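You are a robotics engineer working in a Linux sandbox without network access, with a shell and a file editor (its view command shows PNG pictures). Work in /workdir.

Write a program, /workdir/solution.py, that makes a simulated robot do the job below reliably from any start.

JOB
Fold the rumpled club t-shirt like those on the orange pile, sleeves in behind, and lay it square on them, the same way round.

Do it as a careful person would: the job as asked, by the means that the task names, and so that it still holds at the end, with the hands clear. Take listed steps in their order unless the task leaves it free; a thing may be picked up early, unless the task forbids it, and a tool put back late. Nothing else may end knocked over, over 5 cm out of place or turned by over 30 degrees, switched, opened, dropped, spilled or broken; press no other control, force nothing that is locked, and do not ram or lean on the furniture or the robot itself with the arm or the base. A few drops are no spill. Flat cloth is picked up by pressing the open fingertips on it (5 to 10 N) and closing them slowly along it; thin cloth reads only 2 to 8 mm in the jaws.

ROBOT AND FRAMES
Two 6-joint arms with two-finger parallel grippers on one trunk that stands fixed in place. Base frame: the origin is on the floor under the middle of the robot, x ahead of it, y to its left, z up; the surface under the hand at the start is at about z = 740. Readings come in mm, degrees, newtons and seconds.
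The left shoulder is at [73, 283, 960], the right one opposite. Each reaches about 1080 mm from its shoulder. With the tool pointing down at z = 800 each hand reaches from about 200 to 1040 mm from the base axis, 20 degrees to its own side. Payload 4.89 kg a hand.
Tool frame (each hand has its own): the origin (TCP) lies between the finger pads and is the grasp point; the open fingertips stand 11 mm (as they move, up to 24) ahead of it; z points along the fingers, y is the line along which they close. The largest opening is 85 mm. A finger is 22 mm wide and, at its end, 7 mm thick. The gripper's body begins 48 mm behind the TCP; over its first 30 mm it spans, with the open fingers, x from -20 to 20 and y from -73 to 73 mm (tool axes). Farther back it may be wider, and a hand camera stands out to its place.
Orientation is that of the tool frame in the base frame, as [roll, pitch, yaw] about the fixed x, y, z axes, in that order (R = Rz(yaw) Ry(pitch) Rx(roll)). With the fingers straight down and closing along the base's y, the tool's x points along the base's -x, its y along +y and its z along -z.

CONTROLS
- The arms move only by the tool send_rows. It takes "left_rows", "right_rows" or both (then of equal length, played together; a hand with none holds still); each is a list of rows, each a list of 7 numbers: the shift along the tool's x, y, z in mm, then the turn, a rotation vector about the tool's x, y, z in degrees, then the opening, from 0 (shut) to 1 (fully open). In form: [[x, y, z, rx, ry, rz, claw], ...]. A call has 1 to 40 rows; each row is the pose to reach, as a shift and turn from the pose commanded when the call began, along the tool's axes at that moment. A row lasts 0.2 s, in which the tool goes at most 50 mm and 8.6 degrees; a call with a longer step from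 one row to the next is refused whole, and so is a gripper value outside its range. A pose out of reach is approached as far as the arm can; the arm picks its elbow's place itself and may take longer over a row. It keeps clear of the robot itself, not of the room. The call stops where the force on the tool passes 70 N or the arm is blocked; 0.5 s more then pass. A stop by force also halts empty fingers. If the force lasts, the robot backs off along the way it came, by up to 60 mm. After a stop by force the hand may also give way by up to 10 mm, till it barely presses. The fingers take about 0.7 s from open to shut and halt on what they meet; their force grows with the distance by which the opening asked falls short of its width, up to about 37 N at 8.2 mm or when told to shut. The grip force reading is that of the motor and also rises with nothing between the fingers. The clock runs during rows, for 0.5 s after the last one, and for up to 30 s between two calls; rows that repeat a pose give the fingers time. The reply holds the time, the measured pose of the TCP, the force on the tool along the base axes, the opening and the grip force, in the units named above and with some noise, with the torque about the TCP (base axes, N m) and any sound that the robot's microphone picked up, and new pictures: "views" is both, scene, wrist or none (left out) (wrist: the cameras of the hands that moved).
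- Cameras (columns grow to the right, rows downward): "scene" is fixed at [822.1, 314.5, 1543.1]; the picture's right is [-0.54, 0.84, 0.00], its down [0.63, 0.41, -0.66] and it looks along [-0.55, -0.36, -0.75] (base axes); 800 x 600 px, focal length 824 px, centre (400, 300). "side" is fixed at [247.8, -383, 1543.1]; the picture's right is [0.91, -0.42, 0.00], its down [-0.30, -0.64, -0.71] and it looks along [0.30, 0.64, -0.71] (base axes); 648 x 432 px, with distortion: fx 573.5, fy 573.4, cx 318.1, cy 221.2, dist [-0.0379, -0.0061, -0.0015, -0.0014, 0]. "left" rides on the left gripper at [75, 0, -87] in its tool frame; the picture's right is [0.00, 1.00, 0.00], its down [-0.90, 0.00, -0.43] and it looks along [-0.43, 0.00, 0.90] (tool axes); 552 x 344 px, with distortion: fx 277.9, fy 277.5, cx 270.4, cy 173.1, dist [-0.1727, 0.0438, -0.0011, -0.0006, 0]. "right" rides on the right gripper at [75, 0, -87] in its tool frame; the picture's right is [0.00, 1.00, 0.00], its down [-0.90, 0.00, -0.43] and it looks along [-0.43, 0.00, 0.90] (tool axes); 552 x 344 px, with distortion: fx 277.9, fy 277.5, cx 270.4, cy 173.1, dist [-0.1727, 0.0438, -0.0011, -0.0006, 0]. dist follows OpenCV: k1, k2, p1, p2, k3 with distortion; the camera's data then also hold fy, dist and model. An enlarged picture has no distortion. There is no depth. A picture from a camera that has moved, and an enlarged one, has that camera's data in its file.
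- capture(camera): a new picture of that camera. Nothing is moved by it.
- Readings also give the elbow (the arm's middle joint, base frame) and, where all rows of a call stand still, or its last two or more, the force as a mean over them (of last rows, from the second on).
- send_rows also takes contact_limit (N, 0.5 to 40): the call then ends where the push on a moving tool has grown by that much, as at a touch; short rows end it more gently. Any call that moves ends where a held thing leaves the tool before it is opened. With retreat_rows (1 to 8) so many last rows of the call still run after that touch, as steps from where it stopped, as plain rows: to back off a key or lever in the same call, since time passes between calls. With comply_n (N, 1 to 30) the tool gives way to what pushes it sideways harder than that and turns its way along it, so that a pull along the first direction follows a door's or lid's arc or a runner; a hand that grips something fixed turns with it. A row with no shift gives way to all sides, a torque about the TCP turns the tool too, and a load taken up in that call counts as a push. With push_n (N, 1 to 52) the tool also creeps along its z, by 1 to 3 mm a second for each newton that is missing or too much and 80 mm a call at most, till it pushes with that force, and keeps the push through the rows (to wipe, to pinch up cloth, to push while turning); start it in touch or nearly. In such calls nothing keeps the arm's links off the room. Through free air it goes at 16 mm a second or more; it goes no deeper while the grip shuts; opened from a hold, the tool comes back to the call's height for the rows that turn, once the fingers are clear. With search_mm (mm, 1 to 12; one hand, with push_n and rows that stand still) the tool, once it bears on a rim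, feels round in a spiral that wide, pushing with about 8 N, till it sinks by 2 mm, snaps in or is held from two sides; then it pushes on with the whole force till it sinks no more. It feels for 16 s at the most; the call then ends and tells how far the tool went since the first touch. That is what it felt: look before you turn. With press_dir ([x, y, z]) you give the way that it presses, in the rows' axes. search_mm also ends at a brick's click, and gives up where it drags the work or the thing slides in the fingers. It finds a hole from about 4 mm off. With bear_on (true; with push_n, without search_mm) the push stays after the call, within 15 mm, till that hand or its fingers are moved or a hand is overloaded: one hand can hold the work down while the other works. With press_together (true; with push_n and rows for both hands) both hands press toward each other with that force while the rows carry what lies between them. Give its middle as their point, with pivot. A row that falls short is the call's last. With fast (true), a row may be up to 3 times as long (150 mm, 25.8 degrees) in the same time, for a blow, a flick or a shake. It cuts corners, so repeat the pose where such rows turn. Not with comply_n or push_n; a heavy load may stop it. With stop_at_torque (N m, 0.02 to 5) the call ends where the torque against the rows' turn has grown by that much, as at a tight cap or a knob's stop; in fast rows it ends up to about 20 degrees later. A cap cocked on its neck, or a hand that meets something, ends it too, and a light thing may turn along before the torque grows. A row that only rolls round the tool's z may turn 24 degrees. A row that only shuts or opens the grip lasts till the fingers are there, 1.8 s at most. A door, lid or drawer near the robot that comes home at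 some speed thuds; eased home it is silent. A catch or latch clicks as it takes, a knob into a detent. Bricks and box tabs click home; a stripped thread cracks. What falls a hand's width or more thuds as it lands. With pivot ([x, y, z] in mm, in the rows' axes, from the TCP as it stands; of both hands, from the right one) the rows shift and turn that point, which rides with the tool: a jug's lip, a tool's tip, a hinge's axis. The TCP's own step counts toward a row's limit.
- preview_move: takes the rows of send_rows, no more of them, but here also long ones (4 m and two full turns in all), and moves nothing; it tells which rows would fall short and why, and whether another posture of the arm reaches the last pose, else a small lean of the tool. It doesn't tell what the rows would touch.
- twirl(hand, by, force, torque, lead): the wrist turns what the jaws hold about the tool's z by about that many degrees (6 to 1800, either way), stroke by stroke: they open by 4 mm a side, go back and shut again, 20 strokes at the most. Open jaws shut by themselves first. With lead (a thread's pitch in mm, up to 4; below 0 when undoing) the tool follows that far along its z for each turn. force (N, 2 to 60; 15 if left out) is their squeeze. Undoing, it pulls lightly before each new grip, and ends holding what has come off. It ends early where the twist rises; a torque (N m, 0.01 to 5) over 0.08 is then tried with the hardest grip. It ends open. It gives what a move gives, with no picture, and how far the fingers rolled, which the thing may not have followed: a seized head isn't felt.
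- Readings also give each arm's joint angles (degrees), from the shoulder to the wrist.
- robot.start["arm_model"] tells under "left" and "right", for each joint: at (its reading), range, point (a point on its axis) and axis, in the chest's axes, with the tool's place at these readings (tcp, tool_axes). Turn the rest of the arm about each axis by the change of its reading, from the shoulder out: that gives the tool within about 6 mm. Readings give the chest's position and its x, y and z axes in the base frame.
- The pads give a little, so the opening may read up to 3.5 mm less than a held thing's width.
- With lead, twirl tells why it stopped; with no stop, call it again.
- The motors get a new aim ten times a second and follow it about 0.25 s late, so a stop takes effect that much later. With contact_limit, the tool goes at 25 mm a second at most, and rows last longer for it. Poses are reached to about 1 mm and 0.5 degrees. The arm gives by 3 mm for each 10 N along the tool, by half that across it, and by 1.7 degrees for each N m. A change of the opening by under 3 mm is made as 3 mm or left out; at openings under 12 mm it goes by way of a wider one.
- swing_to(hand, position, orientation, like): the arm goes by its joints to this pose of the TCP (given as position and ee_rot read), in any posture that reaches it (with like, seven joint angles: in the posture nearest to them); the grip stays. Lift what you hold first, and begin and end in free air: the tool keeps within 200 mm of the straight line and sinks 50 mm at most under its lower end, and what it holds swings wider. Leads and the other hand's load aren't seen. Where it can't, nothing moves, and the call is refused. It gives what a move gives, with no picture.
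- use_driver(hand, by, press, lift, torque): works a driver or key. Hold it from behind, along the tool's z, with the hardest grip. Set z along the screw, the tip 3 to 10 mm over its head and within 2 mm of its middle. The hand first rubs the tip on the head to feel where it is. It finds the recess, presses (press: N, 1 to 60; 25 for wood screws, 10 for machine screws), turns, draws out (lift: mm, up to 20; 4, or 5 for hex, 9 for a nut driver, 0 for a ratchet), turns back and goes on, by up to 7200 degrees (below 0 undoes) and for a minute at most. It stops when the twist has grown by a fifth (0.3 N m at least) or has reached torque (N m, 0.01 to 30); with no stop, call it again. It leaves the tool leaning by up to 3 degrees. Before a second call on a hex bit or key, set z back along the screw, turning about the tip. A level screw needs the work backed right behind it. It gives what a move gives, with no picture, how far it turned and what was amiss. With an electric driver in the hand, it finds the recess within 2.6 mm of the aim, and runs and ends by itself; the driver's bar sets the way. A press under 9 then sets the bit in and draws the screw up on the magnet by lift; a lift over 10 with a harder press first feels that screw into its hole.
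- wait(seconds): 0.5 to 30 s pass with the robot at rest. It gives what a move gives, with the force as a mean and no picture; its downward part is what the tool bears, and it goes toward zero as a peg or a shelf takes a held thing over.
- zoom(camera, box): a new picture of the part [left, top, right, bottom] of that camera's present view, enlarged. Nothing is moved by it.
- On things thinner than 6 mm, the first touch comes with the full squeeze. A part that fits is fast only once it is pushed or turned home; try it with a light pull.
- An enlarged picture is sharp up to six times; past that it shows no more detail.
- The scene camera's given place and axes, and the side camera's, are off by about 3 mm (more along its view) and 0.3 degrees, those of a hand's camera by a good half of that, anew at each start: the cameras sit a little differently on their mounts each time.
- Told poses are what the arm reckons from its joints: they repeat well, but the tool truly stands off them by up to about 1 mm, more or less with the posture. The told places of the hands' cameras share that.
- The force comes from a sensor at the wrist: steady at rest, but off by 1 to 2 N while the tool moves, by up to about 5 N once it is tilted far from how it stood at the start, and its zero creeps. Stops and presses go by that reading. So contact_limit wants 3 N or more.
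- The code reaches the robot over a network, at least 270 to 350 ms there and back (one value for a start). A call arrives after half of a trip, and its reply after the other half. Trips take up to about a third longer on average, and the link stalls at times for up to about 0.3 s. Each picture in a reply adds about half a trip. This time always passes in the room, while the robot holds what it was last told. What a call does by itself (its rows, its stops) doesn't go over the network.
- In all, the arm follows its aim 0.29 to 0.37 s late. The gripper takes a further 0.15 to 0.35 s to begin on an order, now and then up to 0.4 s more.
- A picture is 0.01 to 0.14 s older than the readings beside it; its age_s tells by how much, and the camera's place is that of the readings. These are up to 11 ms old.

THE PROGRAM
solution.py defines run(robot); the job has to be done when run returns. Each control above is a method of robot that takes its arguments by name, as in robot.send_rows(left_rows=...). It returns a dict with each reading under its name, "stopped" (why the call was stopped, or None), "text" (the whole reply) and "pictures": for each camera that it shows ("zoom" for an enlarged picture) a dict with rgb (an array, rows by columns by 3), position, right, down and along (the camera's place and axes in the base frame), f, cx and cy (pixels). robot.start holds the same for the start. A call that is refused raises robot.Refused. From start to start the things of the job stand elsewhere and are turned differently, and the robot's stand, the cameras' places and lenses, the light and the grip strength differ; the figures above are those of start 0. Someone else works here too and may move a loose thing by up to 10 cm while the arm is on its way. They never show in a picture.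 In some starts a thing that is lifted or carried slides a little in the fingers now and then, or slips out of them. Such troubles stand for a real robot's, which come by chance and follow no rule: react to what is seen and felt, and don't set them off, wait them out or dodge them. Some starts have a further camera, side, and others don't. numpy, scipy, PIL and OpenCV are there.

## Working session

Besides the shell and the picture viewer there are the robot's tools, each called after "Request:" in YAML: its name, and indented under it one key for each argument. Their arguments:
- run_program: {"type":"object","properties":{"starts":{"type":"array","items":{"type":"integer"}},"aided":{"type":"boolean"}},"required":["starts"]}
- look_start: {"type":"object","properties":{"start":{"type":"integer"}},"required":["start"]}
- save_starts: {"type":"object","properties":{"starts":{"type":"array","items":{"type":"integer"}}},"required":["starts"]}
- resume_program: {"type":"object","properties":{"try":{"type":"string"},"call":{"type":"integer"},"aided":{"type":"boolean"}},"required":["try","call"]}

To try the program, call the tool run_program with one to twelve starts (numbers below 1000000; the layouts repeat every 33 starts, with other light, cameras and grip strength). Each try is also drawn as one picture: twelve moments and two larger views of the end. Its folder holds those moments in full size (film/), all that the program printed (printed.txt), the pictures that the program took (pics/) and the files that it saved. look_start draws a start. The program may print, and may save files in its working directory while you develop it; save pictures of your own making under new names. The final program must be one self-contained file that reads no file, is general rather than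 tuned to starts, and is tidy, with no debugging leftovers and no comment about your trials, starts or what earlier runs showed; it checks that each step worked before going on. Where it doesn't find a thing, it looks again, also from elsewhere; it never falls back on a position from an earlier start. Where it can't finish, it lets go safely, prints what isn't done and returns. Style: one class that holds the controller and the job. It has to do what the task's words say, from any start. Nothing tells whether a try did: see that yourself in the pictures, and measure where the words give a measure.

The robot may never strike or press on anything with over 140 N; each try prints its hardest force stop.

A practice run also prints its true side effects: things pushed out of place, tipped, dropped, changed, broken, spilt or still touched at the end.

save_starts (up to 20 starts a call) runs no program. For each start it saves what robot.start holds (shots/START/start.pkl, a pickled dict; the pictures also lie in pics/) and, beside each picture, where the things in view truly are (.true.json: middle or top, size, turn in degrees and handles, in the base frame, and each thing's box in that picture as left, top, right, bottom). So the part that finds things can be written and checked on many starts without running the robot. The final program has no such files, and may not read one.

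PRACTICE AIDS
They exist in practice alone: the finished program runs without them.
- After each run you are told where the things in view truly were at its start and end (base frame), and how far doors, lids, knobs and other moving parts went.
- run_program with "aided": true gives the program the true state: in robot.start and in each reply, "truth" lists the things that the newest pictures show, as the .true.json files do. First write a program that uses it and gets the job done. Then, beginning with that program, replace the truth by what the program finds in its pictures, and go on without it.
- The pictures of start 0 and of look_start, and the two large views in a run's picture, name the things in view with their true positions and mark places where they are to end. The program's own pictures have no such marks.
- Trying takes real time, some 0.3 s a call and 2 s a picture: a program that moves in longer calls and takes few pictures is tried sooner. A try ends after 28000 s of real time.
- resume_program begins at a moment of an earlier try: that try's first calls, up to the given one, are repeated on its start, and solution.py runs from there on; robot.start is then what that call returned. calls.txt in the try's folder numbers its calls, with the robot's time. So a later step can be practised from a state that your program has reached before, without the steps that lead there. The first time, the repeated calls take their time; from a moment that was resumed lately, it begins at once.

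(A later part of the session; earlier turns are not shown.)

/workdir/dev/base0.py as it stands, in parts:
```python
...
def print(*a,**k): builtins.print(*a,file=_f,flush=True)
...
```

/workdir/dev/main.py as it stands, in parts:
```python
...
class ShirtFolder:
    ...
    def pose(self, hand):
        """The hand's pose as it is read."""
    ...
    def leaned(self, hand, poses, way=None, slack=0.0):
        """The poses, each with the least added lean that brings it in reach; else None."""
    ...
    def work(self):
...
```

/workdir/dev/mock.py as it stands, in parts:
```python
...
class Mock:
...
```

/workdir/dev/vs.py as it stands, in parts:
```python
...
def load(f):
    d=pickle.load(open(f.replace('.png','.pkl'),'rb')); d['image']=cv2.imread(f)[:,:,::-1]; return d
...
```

View /workdir/pics/a.png

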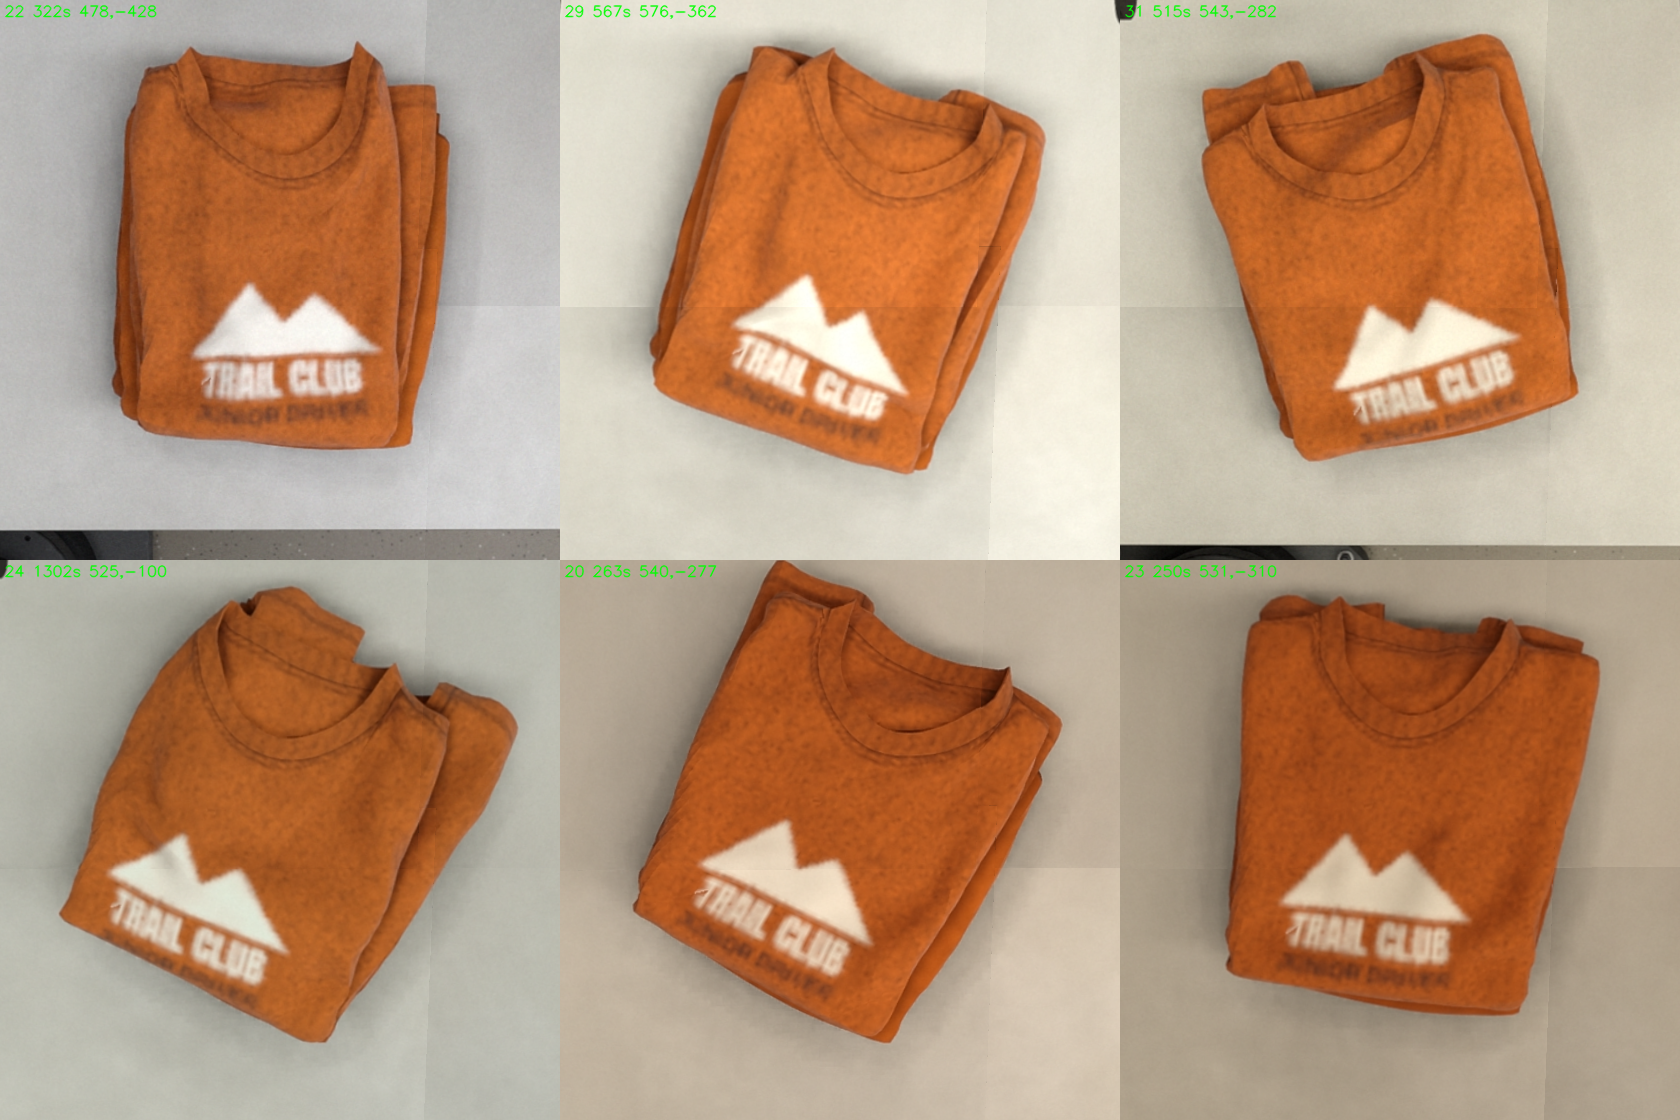

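```bash
cd /workdir/dev; python3 -c "
import json
L=json.load(open('layouts.json'))
for k in sorted(L,key=int): print(k,L[k])
"; cat > t16.py <<'EOF'
import sys
sys.argv=sys.argv[:1]
from mock import *
class E(D):
    def rows_along(s,paths,*a):
        r=super().rows_along(paths,*a)
        if r is None and s.tries['stack']:
            print('walls',s.far_wall,s.side_wall)
            for h,p in paths.items():
                print(h,np.round(s.pose(h)))
                for q in p: print('  ',np.round(q),s.leaned(h,q))
            raise KeyboardInterrupt
        return r
for k in (25,26):
    m=Mock(k); d=E(m); d.events=[]
    try: d.work()
    except KeyboardInterrupt: pass
    print(d.shoulder)
EOF
python3 t16.py; cat ../runs/020_start25/printed.txt | sort | uniq -c;  cat ../runs/020_start26/printed.txt | sort | uniq -c; cat ../runs/020_start24/printed.txt
```

```text
0 {'near': 210, 'left': 656, 'pile': [430.0, -277.0], 'yaw': -68.0, 'heap': [500.0, -5.0], 'key': [529.1, 328.5, 1103.7]}
1 {'near': 204, 'left': 650, 'pile': [477.0, -376.0], 'yaw': -89.0, 'heap': [534.0, 68.0], 'key': [589.8, 267.9, 1045.9]}
2 {'near': 212, 'left': 804, 'pile': [682.0, -155.0], 'yaw': -85.0, 'heap': [665.0, 166.0], 'key': [548.1, 456.1, 1040.1]}
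3 {'near': 204, 'left': 548, 'pile': [437.0, -427.0], 'yaw': -98.0, 'heap': [486.0, -82.0], 'key': [606.9, 137.9, 1039.6]}
4 {'near': 306, 'left': 650, 'pile': [527.0, -395.0], 'yaw': -82.0, 'heap': [645.0, 58.0], 'key': [630.0, 282.4, 1002.7]}
5 {'near': 208, 'left': 600, 'pile': [442.0, -366.0], 'yaw': -94.0, 'heap': [471.0, -42.0], 'key': [526.5, 192.3, 1085.4]}
6 {'near': 208, 'left': 648, 'pile': [550.0, -370.0], 'yaw': -80.0, 'heap': [510.0, 107.0], 'key': [529.6, 308.7, 1014.9]}
7 {'near': 208, 'left': 648, 'pile': [457.0, -344.0], 'yaw': -68.0, 'heap': [518.0, -10.0], 'key': [541.8, 321.2, 1046.6]}
8 {'near': 256, 'left': 598, 'pile': [530.0, -318.0], 'yaw': -100.0, 'heap': [607.0, -55.0], 'key': [535.4, 165.5, 1014.5]}
9 {'near': 204, 'left': 748, 'pile': [559.0, -252.0], 'yaw': -58.0, 'heap': [523.0, 169.0], 'key': [501.5, 450.9, 1062.7]}
10 {'near': 204, 'left': 848, 'pile': [566.0, -214.0], 'yaw': -93.0, 'heap': [630.0, 278.0], 'key': [455.2, 386.6, 1057.5]}
11 {'near': 256, 'left': 602, 'pile': [450.0, -385.0], 'yaw': -97.0, 'heap': [552.0, -52.0], 'key': [536.1, 164.2, 1025.9]}
12 {'near': 206, 'left': 652, 'pile': [541.0, -295.0], 'yaw': -88.0, 'heap': [429.0, 67.0], 'key': [578.5, 276.1, 1106.6]}
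13 {'near': 202, 'left': 648, 'pile': [437.0, -286.0], 'yaw': -100.0, 'heap': [495.0, 17.0], 'key': [590.4, 251.2, 1009.7]}
14 {'near': 184, 'left': 748, 'pile': [671.0, -288.0], 'yaw': -95.0, 'heap': [614.0, 192.0], 'key': [532.4, 385.9, 1005.4]}
15 {'near': 196, 'left': 896, 'pile': [696.0, -17.0], 'yaw': -66.0, 'heap': [771.0, 313.0], 'key': [455.8, 469.4, 1063.9]}
16 {'near': 208, 'left': 650, 'pile': [361.0, -287.0], 'yaw': -90.0, 'heap': [542.0, -8.0], 'key': [659.2, 319.4, 1023.7]}
17 {'near': 312, 'left': 756, 'pile': [504.0, -303.0], 'yaw': -103.0, 'heap': [620.0, 114.0], 'key': [600.8, 428.3, 1015.5]}
18 {'near': 352, 'left': 996, 'pile': [704.0, 29.0], 'yaw': -66.0, 'heap': [640.0, 340.0], 'key': [494.9, 547.7, 1087.2]}
19 {'near': 254, 'left': 596, 'pile': [445.0, -349.0], 'yaw': -107.0, 'heap': [608.0, 35.0], 'key': [621.9, 249.2, 1003.9]}
20 {'near': 260.0, 'left': 699.0, 'far': 980.0, 'pile': [549, -280], 'yaw': -117, 'heap': [518, 93]}
21 {'near': 313.0, 'left': 748.0, 'far': 1030.0, 'pile': [658, -165], 'yaw': -85, 'heap': [640, 163]}
22 {'near': 308.0, 'left': 552.0, 'far': 1031.0, 'pile': [492, -428], 'yaw': -95, 'heap': [545, -90]}
23 {'near': 203.0, 'left': 652.0, 'far': 926.0, 'pile': [540, -308], 'yaw': -98, 'heap': [497, -5]}
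24 {'near': 210.0, 'left': 846.0, 'far': 930.0, 'pile': [535, -96], 'yaw': -118, 'heap': [510, 255]}
25 {'near': 261.0, 'left': 593.0, 'far': 981.0, 'pile': [602, -418], 'yaw': -99, 'heap': [606, -46]}
26 {'near': 313.0, 'left': 543.0, 'far': 1033.0, 'pile': [654, -513], 'yaw': -98, 'heap': [628, -105]}
27 {'near': 207.0, 'left': 650.0, 'far': 927.0, 'pile': [516, -412], 'yaw': -96, 'heap': [519, -19]}
28 {'near': 208.0, 'left': 548.0, 'far': 928.0, 'pile': [445, -462], 'yaw': -109, 'heap': [532, -25]}
29 {'near': 256.0, 'left': 601.0, 'far': 979.0, 'pile': [590, -359], 'yaw': -107, 'heap': [553, 19]}
30 {'near': 208.0, 'left': 547.0, 'far': 931.0, 'pile': [362, -372], 'yaw': -89, 'heap': [526, -86]}
31 {'near': 351.0, 'left': 746.0, 'far': 1074.0, 'pile': [554, -277], 'yaw': -76, 'heap': [681, 86]}
walls 983.9351831544425 596.60677981737
left [579. 137. 738. -90.  -3.   0.   0.]
   [635. 137. 830. -90.  -6.  -0.   0.] [[ 6.35465101e+02  1.36876593e+02  8.30000000e+02 -9.00000000e+01
  -6.00000000e+00 -8.85871463e-15  0.00000000e+00]]
   [719. 137. 950. -90.  -6.  -0.   0.] [[ 7.19465101e+02  1.36876593e+02  9.50000000e+02 -9.00000000e+01
  -6.00000000e+00 -8.85871463e-15  0.00000000e+00]]
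   [ 719.  137. 1047.  -90.   -6.   -0.    0.] [[ 7.19465101e+02  1.36876593e+02  1.04716694e+03 -9.00000000e+01
  -6.00000000e+00 -8.85871463e-15  0.00000000e+00]]
   [ 7.420e+02 -3.620e+02  1.047e+03 -9.900e+01 -6.000e+00  1.000e+00
  0.000e+00] None
   [ 7.420e+02 -3.620e+02  1.047e+03 -9.900e+01 -6.000e+00  1.000e+00
  0.000e+00] None
   [ 7.420e+02 -3.620e+02  1.047e+03 -9.900e+01 -6.000e+00  1.000e+00
  0.000e+00] None
right [579. -17. 738.  90.  -3.  -0.   0.]
   [635. -17. 830.  90.  -6.  -0.   0.] [[ 6.35465101e+02 -1.71234069e+01  8.30000000e+02  9.00000000e+01
  -6.00000000e+00 -8.85871463e-15  0.00000000e+00]]
   [719. -17. 950.  90.  -6.  -0.   0.] [[ 7.19465101e+02 -1.71234069e+01  9.50000000e+02  9.00000000e+01
  -6.00000000e+00 -8.85871463e-15  0.00000000e+00]]
   [ 719.  -17. 1047.   90.   -6.   -0.    0.] [[ 7.19465101e+02 -1.71234069e+01  1.04716694e+03  9.00000000e+01
  -6.00000000e+00 -8.85871463e-15  0.00000000e+00]]
   [ 7.170e+02 -5.140e+02  1.047e+03  8.100e+01 -6.000e+00  1.000e+00
  0.000e+00] [[ 7.17451711e+02 -5.14236401e+02  1.04716694e+03  8.09965876e+01
  -5.92607413e+00  9.38959734e-01  0.00000000e+00]]
   [ 7.170e+02 -5.140e+02  1.047e+03  8.100e+01 -6.000e+00  1.000e+00
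  0.000e+00] [[ 7.17451711e+02 -5.14236401e+02  1.04716694e+03  8.09965876e+01
  -5.92607413e+00  9.38959734e-01  0.00000000e+00]]
   [ 7.170e+02 -5.140e+02  1.047e+03  8.100e+01 -6.000e+00  1.000e+00
  0.000e+00] [[ 7.17451711e+02 -5.14236401e+02  1.04716694e+03  8.09965876e+01
  -5.92607413e+00  9.38959734e-01  0.00000000e+00]]
{'left': array([ 59.9, 419.9, 960.1]), 'right': array([  59.9, -420.1,  960.1])}
walls 1036.8504658123059 547.0159718626843
left [625. 140. 738. -89.  -3.  -0.   0.]
   [681. 141. 830. -89.  -6.  -0.   0.] [[ 6.81224394e+02  1.40885532e+02  8.30000000e+02 -8.93934446e+01
  -5.99966379e+00 -6.35171472e-02  0.00000000e+00]]
   [765. 142. 950. -89.  -6.  -0.   0.] [[ 7.65219687e+02  1.41774772e+02  9.50000000e+02 -8.93934446e+01
  -5.99966379e+00 -6.35171472e-02  0.00000000e+00]]
   [ 765.  142. 1047.  -89.   -6.   -0.    0.] [[ 7.65219687e+02  1.41774772e+02  1.04735488e+03 -8.93934446e+01
  -5.99966379e+00 -6.35171472e-02  0.00000000e+00]]
   [ 7.920e+02 -4.550e+02  1.047e+03 -9.800e+01 -6.000e+00  1.000e+00
  0.000e+00] None
   [ 7.920e+02 -4.550e+02  1.047e+03 -9.800e+01 -6.000e+00  1.000e+00
  0.000e+00] None
   [ 7.920e+02 -4.550e+02  1.047e+03 -9.800e+01 -6.000e+00  1.000e+00
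  0.000e+00] None
right [627. -14. 738.  91.  -3.  -0.   0.]
   [683. -13. 830.  91.  -6.  -0.   0.] [[ 6.82852725e+02 -1.29223512e+01  8.30000000e+02  9.06065554e+01
  -5.99966379e+00 -6.35171472e-02  0.00000000e+00]]
   [767. -12. 950.  91.  -6.  -0.   0.] [[ 7.66848018e+02 -1.20331112e+01  9.50000000e+02  9.06065554e+01
  -5.99966379e+00 -6.35171472e-02  0.00000000e+00]]
   [ 767.  -12. 1047.   91.   -6.   -0.    0.] [[ 7.66848018e+02 -1.20331112e+01  1.04735488e+03  9.06065554e+01
  -5.99966379e+00 -6.35171472e-02  0.00000000e+00]]
   [ 7.710e+02 -6.070e+02  1.047e+03  8.200e+01 -6.000e+00  1.000e+00
  0.000e+00] [[ 7.71064630e+02 -6.07038691e+02  1.04735488e+03  8.20332157e+01
  -5.94209151e+00  8.31593972e-01  0.00000000e+00]]
   [ 7.710e+02 -6.070e+02  1.047e+03  8.200e+01 -6.000e+00  1.000e+00
  0.000e+00] [[ 7.71064630e+02 -6.07038691e+02  1.04735488e+03  8.20332157e+01
  -5.94209151e+00  8.31593972e-01  0.00000000e+00]]
   [ 7.710e+02 -6.070e+02  1.047e+03  8.200e+01 -6.000e+00  1.000e+00
  0.000e+00] [[ 7.71064630e+02 -6.07038691e+02  1.04735488e+03  8.20332157e+01
  -5.94209151e+00  8.31593972e-01  0.00000000e+00]]
{'left': array([ 59.9, 420. , 960.1]), 'right': array([  59.9, -420. ,  960.1])}
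      1 Not done: the shirt is not folded neatly on the pile (time ran out).
     12 Trying again: a hand cannot reach its goal.
      1 Trying again: there is no place in reach to lay the shirt out.
      1 Not done: the shirt is not folded neatly on the pile (time ran out).
     12 Trying again: a hand cannot reach its goal.
      2 Trying again: the right hand holds no cloth.
Trying again: stopped in row 2 (left hand): the arm was blocked (arm near the other arm); the commanded pose is now the measured one.
Trying again: stopped in row 2 (left hand): the arm was blocked (arm near the other arm); the commanded pose is now the measured one.
Trying again: stopped in row 2 (left hand): the arm was blocked (arm near the other arm); the commanded pose is now the measured one.
Trying again: stopped in row 4 (left hand): the arm was blocked (arm near the other arm); the commanded pose is now the measured one.
Trying again: there is no place in reach to lay the shirt out.
Trying again: stopped in row 4 (left hand): the arm was blocked (arm near the other arm); the commanded pose is now the measured one.
Trying again: stopped in row 11 (left hand): the arm was blocked (arm near the other arm); the commanded pose is now the measured one.
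The shirt lies folded on the pile.
```

```bash
cd /workdir/dev; cat ../runs/020_start30/printed.txt; for k in 30 26 24; do echo == $k; awk '{printf "%s:%s:%s ", $1,$2,substr($4,1,1)}' ../runs/020_start$k/calls.txt | cut -c1-3300; echo; done; python3 -c "
import pickle
s=pickle.load(open('../shots/26/start.pkl','rb'))
for k,v in s['arm_model']['left'].items(): print(k,v)
"
```

```text
Trying again: stopped in row 2 (left hand): the force on the tool passed its limit at 70 N (the readings are from after the stop); the commanded pose is now the measured one.
Trying again: the right hand fell short.
Trying again: the right hand fell short.
Trying again: the shirt is not in view.
Trying again: the shirt is not in view.
Trying again: the shirt is not in view.
Trying again: the shirt is not in view.
Trying again: the shirt is not in view.
Trying again: the shirt is not in view.
Trying again: the shirt is not in view.
Trying again: the shirt is not in view.
Not done: the shirt is not folded neatly on the pile (the shirt is not in view).
== 30
1:1.7:s 2:2.1:p 3:4.5:s 4:4.9:z 5:5.5:z 6:6.2:p 7:8.9:s 8:9.2:z 9:9.8:z 10:10.3:z 11:10.9:z 12:11.4:z 13:11.9:p 14:13.8:s 15:14.2:z 16:14.9:z 17:15.4:z 18:16.1:z 19:16.6:z 20:17.1:z 21:17.7:z 22:18.2:z 23:18.9:z 24:19.4:z 25:20.0:p 26:23.1:s 27:23.6:z 28:24.3:p 29:25.9:s 30:26.3:z 31:27.0:p 32:28.6:s 33:29.0:z 34:29.5:z 35:30.1:z 36:30.6:z 37:31.2:z 38:31.7:z 39:32.3:z 40:32.8:z 41:33.5:p 42:33.8:p 43:38.4:s 44:38.7:p 45:40.1:s 46:43.4:s 47:46.8:s 48:47.2:p 49:47.5:p 50:51.6:s 51:52.1:p 52:54.9:s 53:55.2:p 54:55.7:p 55:58.1:s 56:58.5:p 57:63.2:s 58:65.0:s 59:65.4:p 60:67.2:s 61:67.6:p 62:71.0:s 63:71.4:z 64:71.9:z 65:72.4:z 66:72.9:z 67:73.5:z 68:74.0:z 69:74.6:z 70:75.2:z 71:75.7:z 72:76.4:p 73:76.8:p 74:77.2:p 75:81.2:s 76:81.6:p 77:83.0:s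 78:86.2:s 79:89.2:s 80:95.8:s 81:96.3:p 82:96.7:p 83:100.3:s 84:100.6:p 85:103.2:s 86:103.6:p 87:104.0:p 88:108.8:s 89:110.0:s 90:111.8:s 91:112.2:p 92:113.8:s 93:114.2:p 94:117.8:s 95:118.2:p 96:121.2:s 97:121.5:z 98:122.1:z 99:122.7:z 100:123.2:z 101:123.8:z 102:124.3:z 103:124.9:z 104:125.4:z 105:126.0:z 106:126.5:z 107:127.0:z 108:127.8:p 109:128.2:p 110:134.4:s 111:134.8:p 112:136.2:s 113:139.5:s 114:142.5:s 115:145.4:s 116:145.8:p 117:149.4:s 118:151.3:s 119:151.6:p 120:154.7:s 121:155.0:p 122:161.1:s 123:161.4:z 124:162.0:z 125:162.6:z 126:163.1:z 127:163.7:z 128:164.2:z 129:164.8:z 130:165.4:z 131:165.9:z 132:166.5:p 133:167.0:p 134:172.1:s 135:172.4:p 136:174.8:s 137:178.0:s 138:181.0:s 139:183.9:s 140:184.2:p 141:189.4:s 142:191.2:s 143:191.5:p 144:193.7:s 145:194.2:p 146:197.3:s 147:197.7:z 148:198.3:z 149:198.8:z 150:199.4:z 151:199.9:z 152:200.4:z 153:201.0:z 154:201.5:z 155:202.0:z 156:202.6:p 157:206.9:s 158:207.3:p 159:208.7:s 160:211.9:s 161:215.3:s 162:215.8:p 163:220.4:s 164:222.2:s 165:222.6:p 166:224.4:s 167:224.7:p 168:228.5:s 169:228.8:z 170:229.3:z 171:229.9:z 172:230.5:z 173:231.0:z 174:231.6:z 175:232.1:z 176:232.7:z 177:233.3:z 178:233.9:p 179:238.2:s 180:238.6:p 181:240.0:s 182:243.2:s 183:247.3:s 184:247.7:p 185:254.1:s 186:254.4:p 187:254.8:p 188:255.1:p 189:255.5:p 190:260.3:s 191:262.1:s 192:262.5:p 193:263.0:p 194:263.3:p 195:263.7:p 196:265.6:s 197:266.0:p 198:267.3:s 199:269.2:s 200:269.6:p 201:270.8:s 202:271.2:p 203:275.4:s 204:275.8:p 205:278.6:s 206:279.0:z 207:279.5:z 208:280.1:z 209:280.6:z 210:281.1:z 211:281.6:z 212:282.2:p 213:284.7:s 214:285.1:z 215:285.8:p 216:288.7:s 217:289.0:z 218:289.6:p 219:292.7:s 220:293.1:z 221:293.6:p 222:295.4:s 223:295.8:z 224:296.3:z 225:296.9:z 226:297.4:z 227:297.9:z 228:298.7:z 229:299.3:p 230:303.0:s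 231:303.4:p 232:304.7:s 233:309.4:s 234:312.6:s 235:313.0:p 236:316.1:s 237:316.5:p 238:316.8:p 239:322.6:s 240:324.4:s 241:324.8:p 242:327.6:s 243:327.9:p 244:332.1:s 245:332.5:z 246:333.0:z 247:333.6:z 248:334.1:z 249:334.6:z 250:335.2:z 251:335.7:z 252:336.3:z 253:336.8:z 254:337.4:p 255:337.7:p 256:340.9:s 257:341.3:p 258:342.9:s 259:346.1:s 260:349.6:s 261:351.8:s 262:352.2:p 263:352.6:p 264:357.6:s 265:357.9:p 266:360.5:s 267:360.9:p 268:361.3:p 269:363.7:s 270:364.1:p 271:368.9:s 272:370.8:s 273:371.2:p 274:373.2:s 275:373.6:p 276:377.0:s 277:377.4:z 278:378.0:z 279:378.5:z 280:379.0:z 281:379.6:z 282:380.2:z 283:380.7:p 284:382.3:s 285:382.7:z 286:383.3:z 287:383.9:z 288:384.5:z 289:385.1:p 290:385.5:p 291:385.8:p 292:391

== 26
1:1.7:s 2:2.0:p 3:4.4:s 4:4.8:z 5:5.3:z 6:6.0:p 7:8.4:s 8:8.7:z 9:9.2:z 10:9.7:z 11:10.2:z 12:10.7:z 13:11.3:p 14:13.1:s 15:13.5:z 16:14.0:z 17:14.4:z 18:14.9:z 19:15.4:z 20:15.9:z 21:16.4:z 22:16.9:z 23:17.4:z 24:17.9:z 25:18.4:p 26:21.4:s 27:21.7:z 28:22.4:p 29:24.2:s 30:24.6:z 31:25.2:p 32:27.4:s 33:27.7:z 34:28.3:z 35:28.8:z 36:29.3:z 37:29.8:z 38:30.2:z 39:30.7:z 40:31.2:z 41:31.7:p 42:32.0:p 43:36.2:s 44:36.7:p 45:38.0:s 46:41.3:s 47:44.8:s 48:45.1:p 49:45.5:p 50:49.8:s 51:50.1:p 52:56.4:s 53:56.7:p 54:57.0:p 55:59.4:s 56:59.7:p 57:64.5:s 58:66.8:s 59:67.3:p 60:69.1:s 61:69.4:p 62:73.1:s 63:73.4:z 64:73.9:z 65:74.4:z 66:74.9:z 67:75.3:z 68:75.8:z 69:76.3:p 70:77.8:s 71:78.2:z 72:78.8:z 73:79.3:z 74:79.8:z 75:80.3:z 76:80.9:z 77:81.5:p 78:81.9:p 79:82.2:p 80:86.0:s 81:86.3:p 82:87.7:s 83:90.8:s 84:93.8:s 85:95.8:s 86:96.2:p 87:96.5:p 88:100.5:s 89:100.8:p 90:102.7:s 91:103.0:p 92:103.3:p 93:108.2:s 94:110.0:s 95:110.3:p 96:112.1:s 97:112.4:p 98:116.9:s 99:117.3:z 100:117.8:z 101:118.2:z 102:118.8:z 103:119.3:z 104:119.9:z 105:120.4:p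 106:122.5:s 107:122.8:z 108:123.3:z 109:123.8:z 110:124.4:z 111:125.0:z 112:125.5:z 113:126.1:p 114:126.6:p 115:126.9:p 116:130.7:s 117:131.0:p 118:132.3:s 119:135.5:s 120:138.5:s 121:140.7:s 122:141.1:p 123:141.4:p 124:146.1:s 125:146.3:p 126:148.4:s 127:148.8:p 128:149.1:p 129:153.8:s 130:155.6:s 131:156.0:p 132:157.7:s 133:158.1:p 134:162.3:s 135:162.7:z 136:163.1:z 137:163.7:z 138:164.1:z 139:164.6:z 140:165.1:z 141:165.6:z 142:166.2:z 143:166.7:z 144:167.2:z 145:167.6:z 146:168.4:p 147:168.7:p 148:172.2:s 149:172.5:p 150:173.9:s 151:177.1:s 152:180.1:s 153:182.7:s 154:183.1:p 155:186.1:s 156:187.8:s 157:188.2:p 158:191.4:s 159:191.7:p 160:196.8:s 161:197.1:z 162:197.6:z 163:198.1:z 164:198.6:z 165:199.1:z 166:199.6:z 167:200.1:z 168:200.7:z 169:201.1:z 170:201.7:p 171:202.1:p 172:207.8:s 173:208.2:p 174:210.4:s 175:213.8:s 176:217.4:s 177:219.6:s 178:220.0:p 179:222.9:s 180:224.7:s 181:225.0:p 182:227.4:s 183:227.8:p 184:231.5:s 185:231.9:z 186:232.4:z 187:232.9:z 188:233.4:z 189:233.9:z 190:234.4:z 191:234.9:z 192:235.4:z 193:235.9:z 194:236.4:p 195:240.4:s 196:240.8:p 197:242.2:s 198:245.4:s 199:248.9:s 200:249.3:p 201:253.8:s 202:255.6:s 203:255.9:p 204:257.7:s 205:258.1:p 206:261.7:s 207:262.0:z 208:262.4:z 209:262.9:z 210:263.4:z 211:263.9:z 212:264.4:z 213:264.9:z 214:265.4:z 215:265.9:p 216:269.5:s 217:269.8:p 218:271.1:s 219:274.3:s 220:278.5:s 221:280.3:s 222:280.7:p 223:282.3:s 224:282.6:p 225:286.0:s 226:286.3:p 227:289.3:s 228:289.7:z 229:290.3:z 230:290.8:z 231:291.2:z 232:291.7:z 233:292.2:z 234:292.7:z 235:293.2:z 236:293.7:p 237:297.4:s 238:297.8:p 239:299.1:s 240:302.3:s 241:306.3:s 242:308.2:s 243:308.5:p 244:310.1:s 245:310.6:p 246:314.0:s 247:314.4:p 248:317.1:s 249:317.4:z 250:317.9:z 251:318.4:z 252:318.9:z 253:319.4:z 254:319.9:z 255:320.4:z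 256:320.9:z 257:321.5:p 258:325.1:s 259:325.4:p 260:326.8:s 261:330.0:s 262:333.4:s 263:335.1:s 264:335.5:p 265:337.1:s 266:337.5:p 267:340.9:s 268:341.2:p 269:344.0:s 270:344.3:z 271:344.8:z 272:345.3:z 273:345.8:z 274:346.3:z 275:346.8:z 276:347.3:z 277:347.8:z 278:348.3:p 279:348.7:p 280:349.0:p 281:349.5:p 282:349.9:p 283:354.9:s 284:355.3:p 285:356.7:s 286:359.9:s 287:363.9:s 288:364.4:p 289:364.8:p 290:365.3:p 291:369.9:s 292:370.2:p 2

== 24
1:2.0:s 2:2.5:p 3:5.2:s 4:5.6:z 5:6.2:z 6:6.9:p 7:9.2:s 8:9.6:z 9:10.2:z 10:10.8:z 11:11.4:z 12:12.0:z 13:12.6:p 14:14.4:s 15:14.8:z 16:15.3:z 17:15.9:z 18:16.5:z 19:17.2:z 20:17.8:z 21:18.3:z 22:18.9:z 23:19.4:z 24:20.0:z 25:20.6:p 26:23.1:s 27:23.5:z 28:24.2:p 29:26.4:s 30:26.8:z 31:27.4:p 32:30.2:s 33:30.6:z 34:31.1:z 35:31.8:z 36:32.3:z 37:32.9:z 38:33.5:z 39:34.2:z 40:34.7:z 41:35.4:p 42:35.9:p 43:39.4:s 44:39.8:p 45:41.2:s 46:44.4:s 47:47.8:s 48:48.2:p 49:48.6:p 50:53.4:s 51:53.7:p 52:56.4:s 53:56.9:p 54:57.3:p 55:60.7:s 56:61.1:p 57:66.1:s 58:68.7:s 59:69.1:p 60:71.8:s 61:72.2:p 62:75.8:s 63:76.2:z 64:76.8:z 65:77.3:z 66:77.8:z 67:78.4:z 68:79.1:z 69:79.6:z 70:80.2:z 71:80.8:z 72:81.4:p 73:81.8:p 74:82.3:p 75:87.0:s 76:87.5:p 77:89.0:s 78:92.2:s 79:95.2:s 80:102.3:s 81:102.7:p 82:103.1:p 83:107.5:s 84:107.9:p 85:110.3:s 86:110.7:p 87:111.2:p 88:116.4:s 89:118.2:s 90:118.5:p 91:121.1:s 92:121.5:p 93:126.5:s 94:127.0:z 95:127.5:z 96:128.0:z 97:128.6:z 98:129.2:z 99:129.8:z 100:130.4:z 101:131.1:z 102:131.7:z 103:132.3:z 104:132.9:z 105:133.6:p 106:134.1:p 107:134.5:p 108:139.2:s 109:139.6:p 110:141.0:s 111:144.2:s 112:147.2:s 113:153.8:s 114:154.2:p 115:154.7:p 116:159.9:s 117:160.3:p 118:161.9:s 119:162.2:p 120:162.7:p 121:168.7:s 122:170.6:s 123:170.9:p 124:172.7:s 125:173.0:p 126:177.0:s 127:177.3:z 128:177.9:z 129:178.5:z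 130:179.0:z 131:179.6:z 132:180.1:z 133:180.7:z 134:181.4:z 135:181.9:z 136:182.7:p 137:183.2:p 138:187.6:s 139:188.0:p 140:189.4:s 141:192.6:s 142:195.9:s 143:196.3:p 144:196.7:p 145:197.2:p 146:200.8:s 147:201.2:p 148:203.5:s 149:203.9:p 150:204.3:p 151:204.8:p 152:205.2:p 153:208.2:s 154:208.7:p 155:213.7:s 156:215.4:s 157:215.7:p 158:217.9:s 159:218.3:p 160:221.6:s 161:222.0:z 162:222.5:z 163:223.1:z 164:223.7:z 165:224.3:z 166:224.8:z 167:225.5:p 168:226.8:s 169:227.1:z 170:227.7:z 171:228.3:z 172:228.9:z 173:229.5:z 174:230.1:z 175:230.8:p 176:231.3:p 177:231.7:p 178:236.3:s 179:236.9:p 180:238.2:s 181:241.4:s 182:244.5:s 183:251.1:s 184:251.5:p 185:251.9:p 186:255.5:s 187:255.8:p 188:257.8:s 189:258.4:p 190:258.8:p 191:264.5:s 192:266.2:s 193:266.6:p 194:268.6:s 195:269.0:p 196:272.6:s 197:273.1:z 198:273.6:z 199:274.2:z 200:274.7:z 201:275.3:z 202:276.0:z 203:276.7:z 204:277.2:z 205:277.8:z 206:278.4:z 207:279.0:z 208:279.7:p 209:280.1:p 210:283.3:s 211:283.7:p 212:285.1:s 213:288.2:s 214:291.2:s 215:293.8:s 216:294.3:p 217:297.4:s 218:299.2:s 219:299.6:p 220:301.7:s 221:302.1:p 222:306.0:s 223:306.3:z 224:306.9:z 225:307.4:z 226:308.0:z 227:308.5:z 228:309.1:z 229:309.7:z 230:310.3:z 231:310.9:z 232:311.5:p 233:314.6:s 234:315.0:p 235:316.3:s 236:319.5:s 237:322.5:s 238:325.1:s 239:325.6:p 240:328.4:s 241:330.2:s 242:330.6:p 243:332.8:s 244:333.2:p 245:336.5:s 246:336.9:z 247:337.4:z 248:337.9:z 249:338.5:z 250:339.2:z 251:339.9:z 252:340.4:z 253:341.0:z 254:341.6:z 255:342.2:p 256:345.1:s 257:345.5:p 258:346.9:s 259:350.0:s 260:353.0:s 261:355.1:s 262:355.6:p 263:358.4:s 264:360.2:s 265:360.5:p 266:362.7:s 267:363.1:p 268:366.8:s 269:367.3:z 270:367.8:z 271:368.4:z 272:369.1:z 273:369.6:z 274:370.3:z 275:370.9:z 276:371.5:z 277:372.1:z 278:372.9:p 279:373.2:p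 280:378.3:s 281:378.7:p 282:379.1:p 283:380.5:s 284:382.4:s 285:384.1:s 286:384.5:p 287:386.3:s 288:386.7:p 289:390.9:s 290:391.3:p 291:394.7:s 292

at [14.67, 8.03, 0.0, 101.15, 109.25, 89.92, 14.73]
range [[-170.0, 170.0], [-95.0, 112.0], [0.0, 0.0], [2.0, 164.0], [-66.0, 273.0], [-170.0, 170.0], [-175.0, 175.0]]
point [[60.0, 420.0, 0.0], [25.1, 286.5, 0.0], [25.1, 286.5, 0.0], [115.7, 398.2, 420.8], [473.9, 304.4, 292.0], [441.7, 181.6, 292.0], [538.5, 156.1, 192.1]]
axis [[0.0, 0.0, -1.0], [0.2533, 0.9674, 0.0], [0.0, 0.0, 0.0], [0.2533, 0.9674, 0.0], [-0.2533, -0.9674, 0.0], [0.9674, -0.2533, 0.0012], [-0.0008, 0.0016, 1.0]]
slides [False, False, False, False, False, False, False]
tcp [538.6, 155.8, 50.1]
tool_axes [[-1.0, -0.0011, -0.0008], [-0.0011, 1.0, -0.0016], [0.0008, -0.0016, -1.0]]
```

```bash
cd /workdir/dev; python3 rp.py 020 24 7 270 shirt 400
```

```text
(no output)
```

View /workdir/pics/a.png

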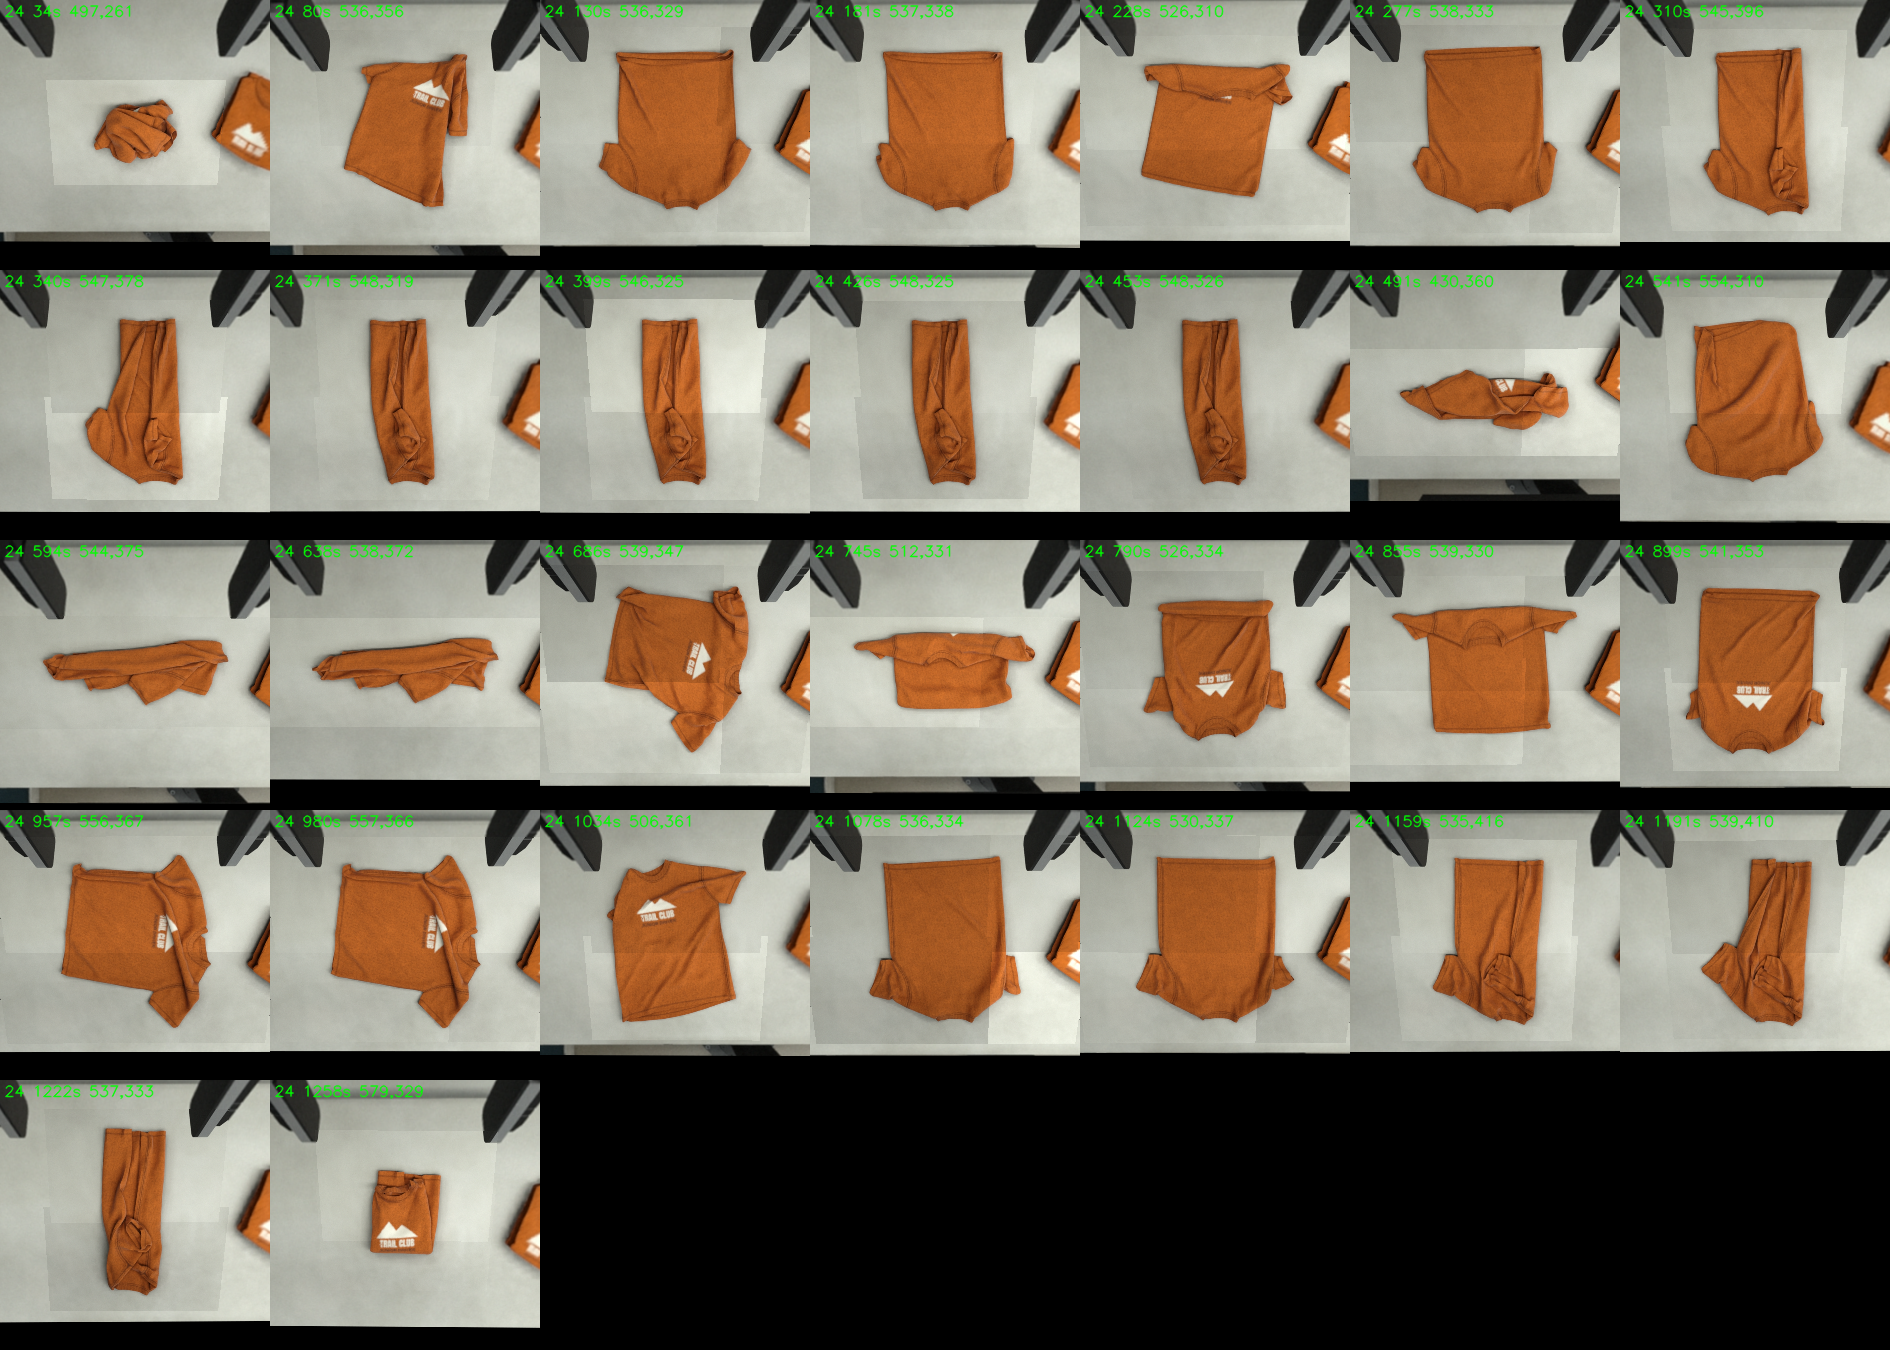

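```bash
cd /workdir/dev; ls -d ../runs/0{02,04,05,06,07,12,13,16,17}*; for d in ../runs/012* ../runs/016*; do echo == $d; tail -40 $d/solution.py; head -3 $d/calls.txt; done; grep -n "def gaps" -A32 main_v2.py
```

```text
../runs/002_start0
../runs/004_start0
../runs/005_start0
../runs/006_start0
../runs/007_start0
../runs/012_start2
../runs/013_start0
../runs/013_start2
../runs/016_start15
== ../runs/012_start2
        try:
            self.put_down()
        except (RuntimeError, self.robot.Refused):
            self.let_go(dict.fromkeys(HANDS, 0j), 45)


def run(robot):
    ShirtFolder(robot).work()


def run(robot):
    d = ShirtFolder(robot)
    print([np.round(r).tolist() for r in robot.start["arm_model"]["left"]["range"]])
    def rows_of(paths):
        call = {}
        for hand, poses in paths.items():
            poses = d.leaned(hand, poses, slack=99)
            position, rotation = d.tool(poses)
            origin, axes = d.tool(d.pose(hand)[None])
            back = axes[0].inv()
            call[hand + "_rows"] = np.c_[back.apply(position - origin), (back * rotation).as_rotvec(degrees=True), np.clip(poses[:, 6] / OPEN, 0, 1)].tolist()
        return call
    def case(name, paths):
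        d.move({h: [d.parked(h)] for h in HANDS})
        r = robot.preview_move(**rows_of(paths))
        print("==", name, "gaps", np.round(d.gaps({h: d.leaned(h, paths[h], slack=99) for h in HANDS})), {k: v for k, v in r.items() if k != "pictures"})
        try:
            d.move(paths)
            print("   moved")
        except RuntimeError as e:
            print("   ", e, d.reading["text"][:900])
        try:
            d.move({h: [d.parked(h)] for h in HANDS})
        except RuntimeError as e:
            print("    back:", e)
    a = {"left": make_pose(866 + 78j, 790, 0, -3j), "right": make_pose(524 + 35j, 790, 1, -3j)}
    g = {"left": 866 + 208j, "right": 522 + 290j}
    case("flap2", {h: [a[h] + make_pose(0j, 80, 0), a[h]] + d.flip(a[h], g[h], 10j, 800) for h in HANDS})
    case("toss15", {"left": [make_pose(963 + 480j, 870, 55)], "right": [make_pose(541 + 265j, 870, 11, -7 - 2j)]})
    case("wrist", {"left": [make_pose(395 + 549j, 1280, -108), make_pose(200 + 609j, 940, -108)], "right": [make_pose(395 + 215j, 1280, 98), make_pose(200 + 282j, 940, 98)]})
1 2.7 s send_rows
2 3.0 s preview_move
3 9.3 s send_rows
== ../runs/016_start15
    def recover(self):
        """Frees the hands after a step went wrong, and takes them clear."""
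        for step in (self.put_down, lambda: self.let_go(dict.fromkeys(HANDS, 0j), 45),
                     lambda: self.move({hand: [self.parked(hand)] for hand in HANDS})):
            with suppress(RuntimeError, self.robot.Refused):
                step()

    def work(self):
        try:
            self.survey()
            while self.reading["t"] < TIME_LIMIT:
                try:
                    if self.advance():
                        print("The shirt lies folded on the pile.")
                        return
                    self.troubles = 0
                except (RuntimeError, self.robot.Refused) as trouble:
                    print(f"Trying again: {trouble}.")
                    self.troubles += 1
                    self.recover()
                    if self.troubles > 8:
                        raise
            raise TimeoutError("time ran out")
        except (RuntimeError, TimeoutError, self.robot.Refused) as trouble:
            print(f"Not done: the shirt is not folded neatly on the pile ({trouble}).")


def run(robot):
    ShirtFolder(robot).work()


def run(robot):
    F = ShirtFolder(robot)
    F.move({"left": [make_pose(800+290j, 1000, 138, 6-5j, 40)], "right": [F.parked("right")]})
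    print(F.pose("left").round())
    rows = F.rows_along({"left": [make_pose(520+470j, 1300, -90, 0j, 40)]})
    print(len(rows["left"]), np.round(F.as_call(rows)["left_rows"][-1]))
    print(F.preview(rows))
    r = robot.send_rows(**F.as_call(rows)); F.reading = r
    print(r["stopped"], F.pose("left").round(), r["t"])
1 0.2 s preview_move
2 5.4 s send_rows
3 5.7 s preview_move
148:    def gaps(self, poses):
149-        """The room left between the two arms at each pair of poses."""
150-        left, right = (self.links(hand, poses[hand]) for hand in HANDS)
151-        radii = np.repeat([58, 58, 42, 42, 42, 42], 9)
152-        return (np.linalg.norm(left[:, :, None] - right[:, None], axis=3) - radii[:, None] - radii).min(axis=(1, 2))
153-
154-    def reaches(self, paths, gap=-np.inf):
155-        """Whether the hands reach all poses of their paths, with that much room between the arms."""
156-        poses = {hand: self.leaned(hand, path) for hand, path in paths.items()}
157-        return all(p is not None for p in poses.values()) and (len(poses) < 2 or self.gaps(poses).min() >= gap)
158-
159-    def splayed(self, poses):
160-        """The two hands' poses, leaned apart wherever the arms would come too near."""
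161-        best, room = {hand: poses[hand].copy() for hand in HANDS}, self.gaps(poses)
162-        for angle in range(2, 32, 2):
163-            if room.min() >= ARM_GAP:
164-                break
165-            trial = {hand: self.leaned(hand, poses[hand] + make_pose(0j, 0, 0, 1j * side * angle), slack=np.inf)
166-                     for hand, side in HANDS.items()}
167-            gaps = self.gaps(trial)
168-            better = (room < ARM_GAP) & (gaps > room)
169-            room[better] = gaps[better]
170-            for hand in HANDS:
171-                best[hand][better] = trial[hand][better]
172-        if room.min() < 0:
173-            raise RuntimeError("the arms would meet")
174-        return best
175-
176-    def rows_along(self, paths, step, swing):
177-        """One pose a row for each hand, along straight legs through the paths' poses."""
178-        last = {hand: self.pose(hand) for hand in paths}
179-        rows = {hand: [last[hand]] for hand in paths}
180-        for goals in zip(*paths.values()):ls: cannot access '../runs/017*': No such file or directory
```

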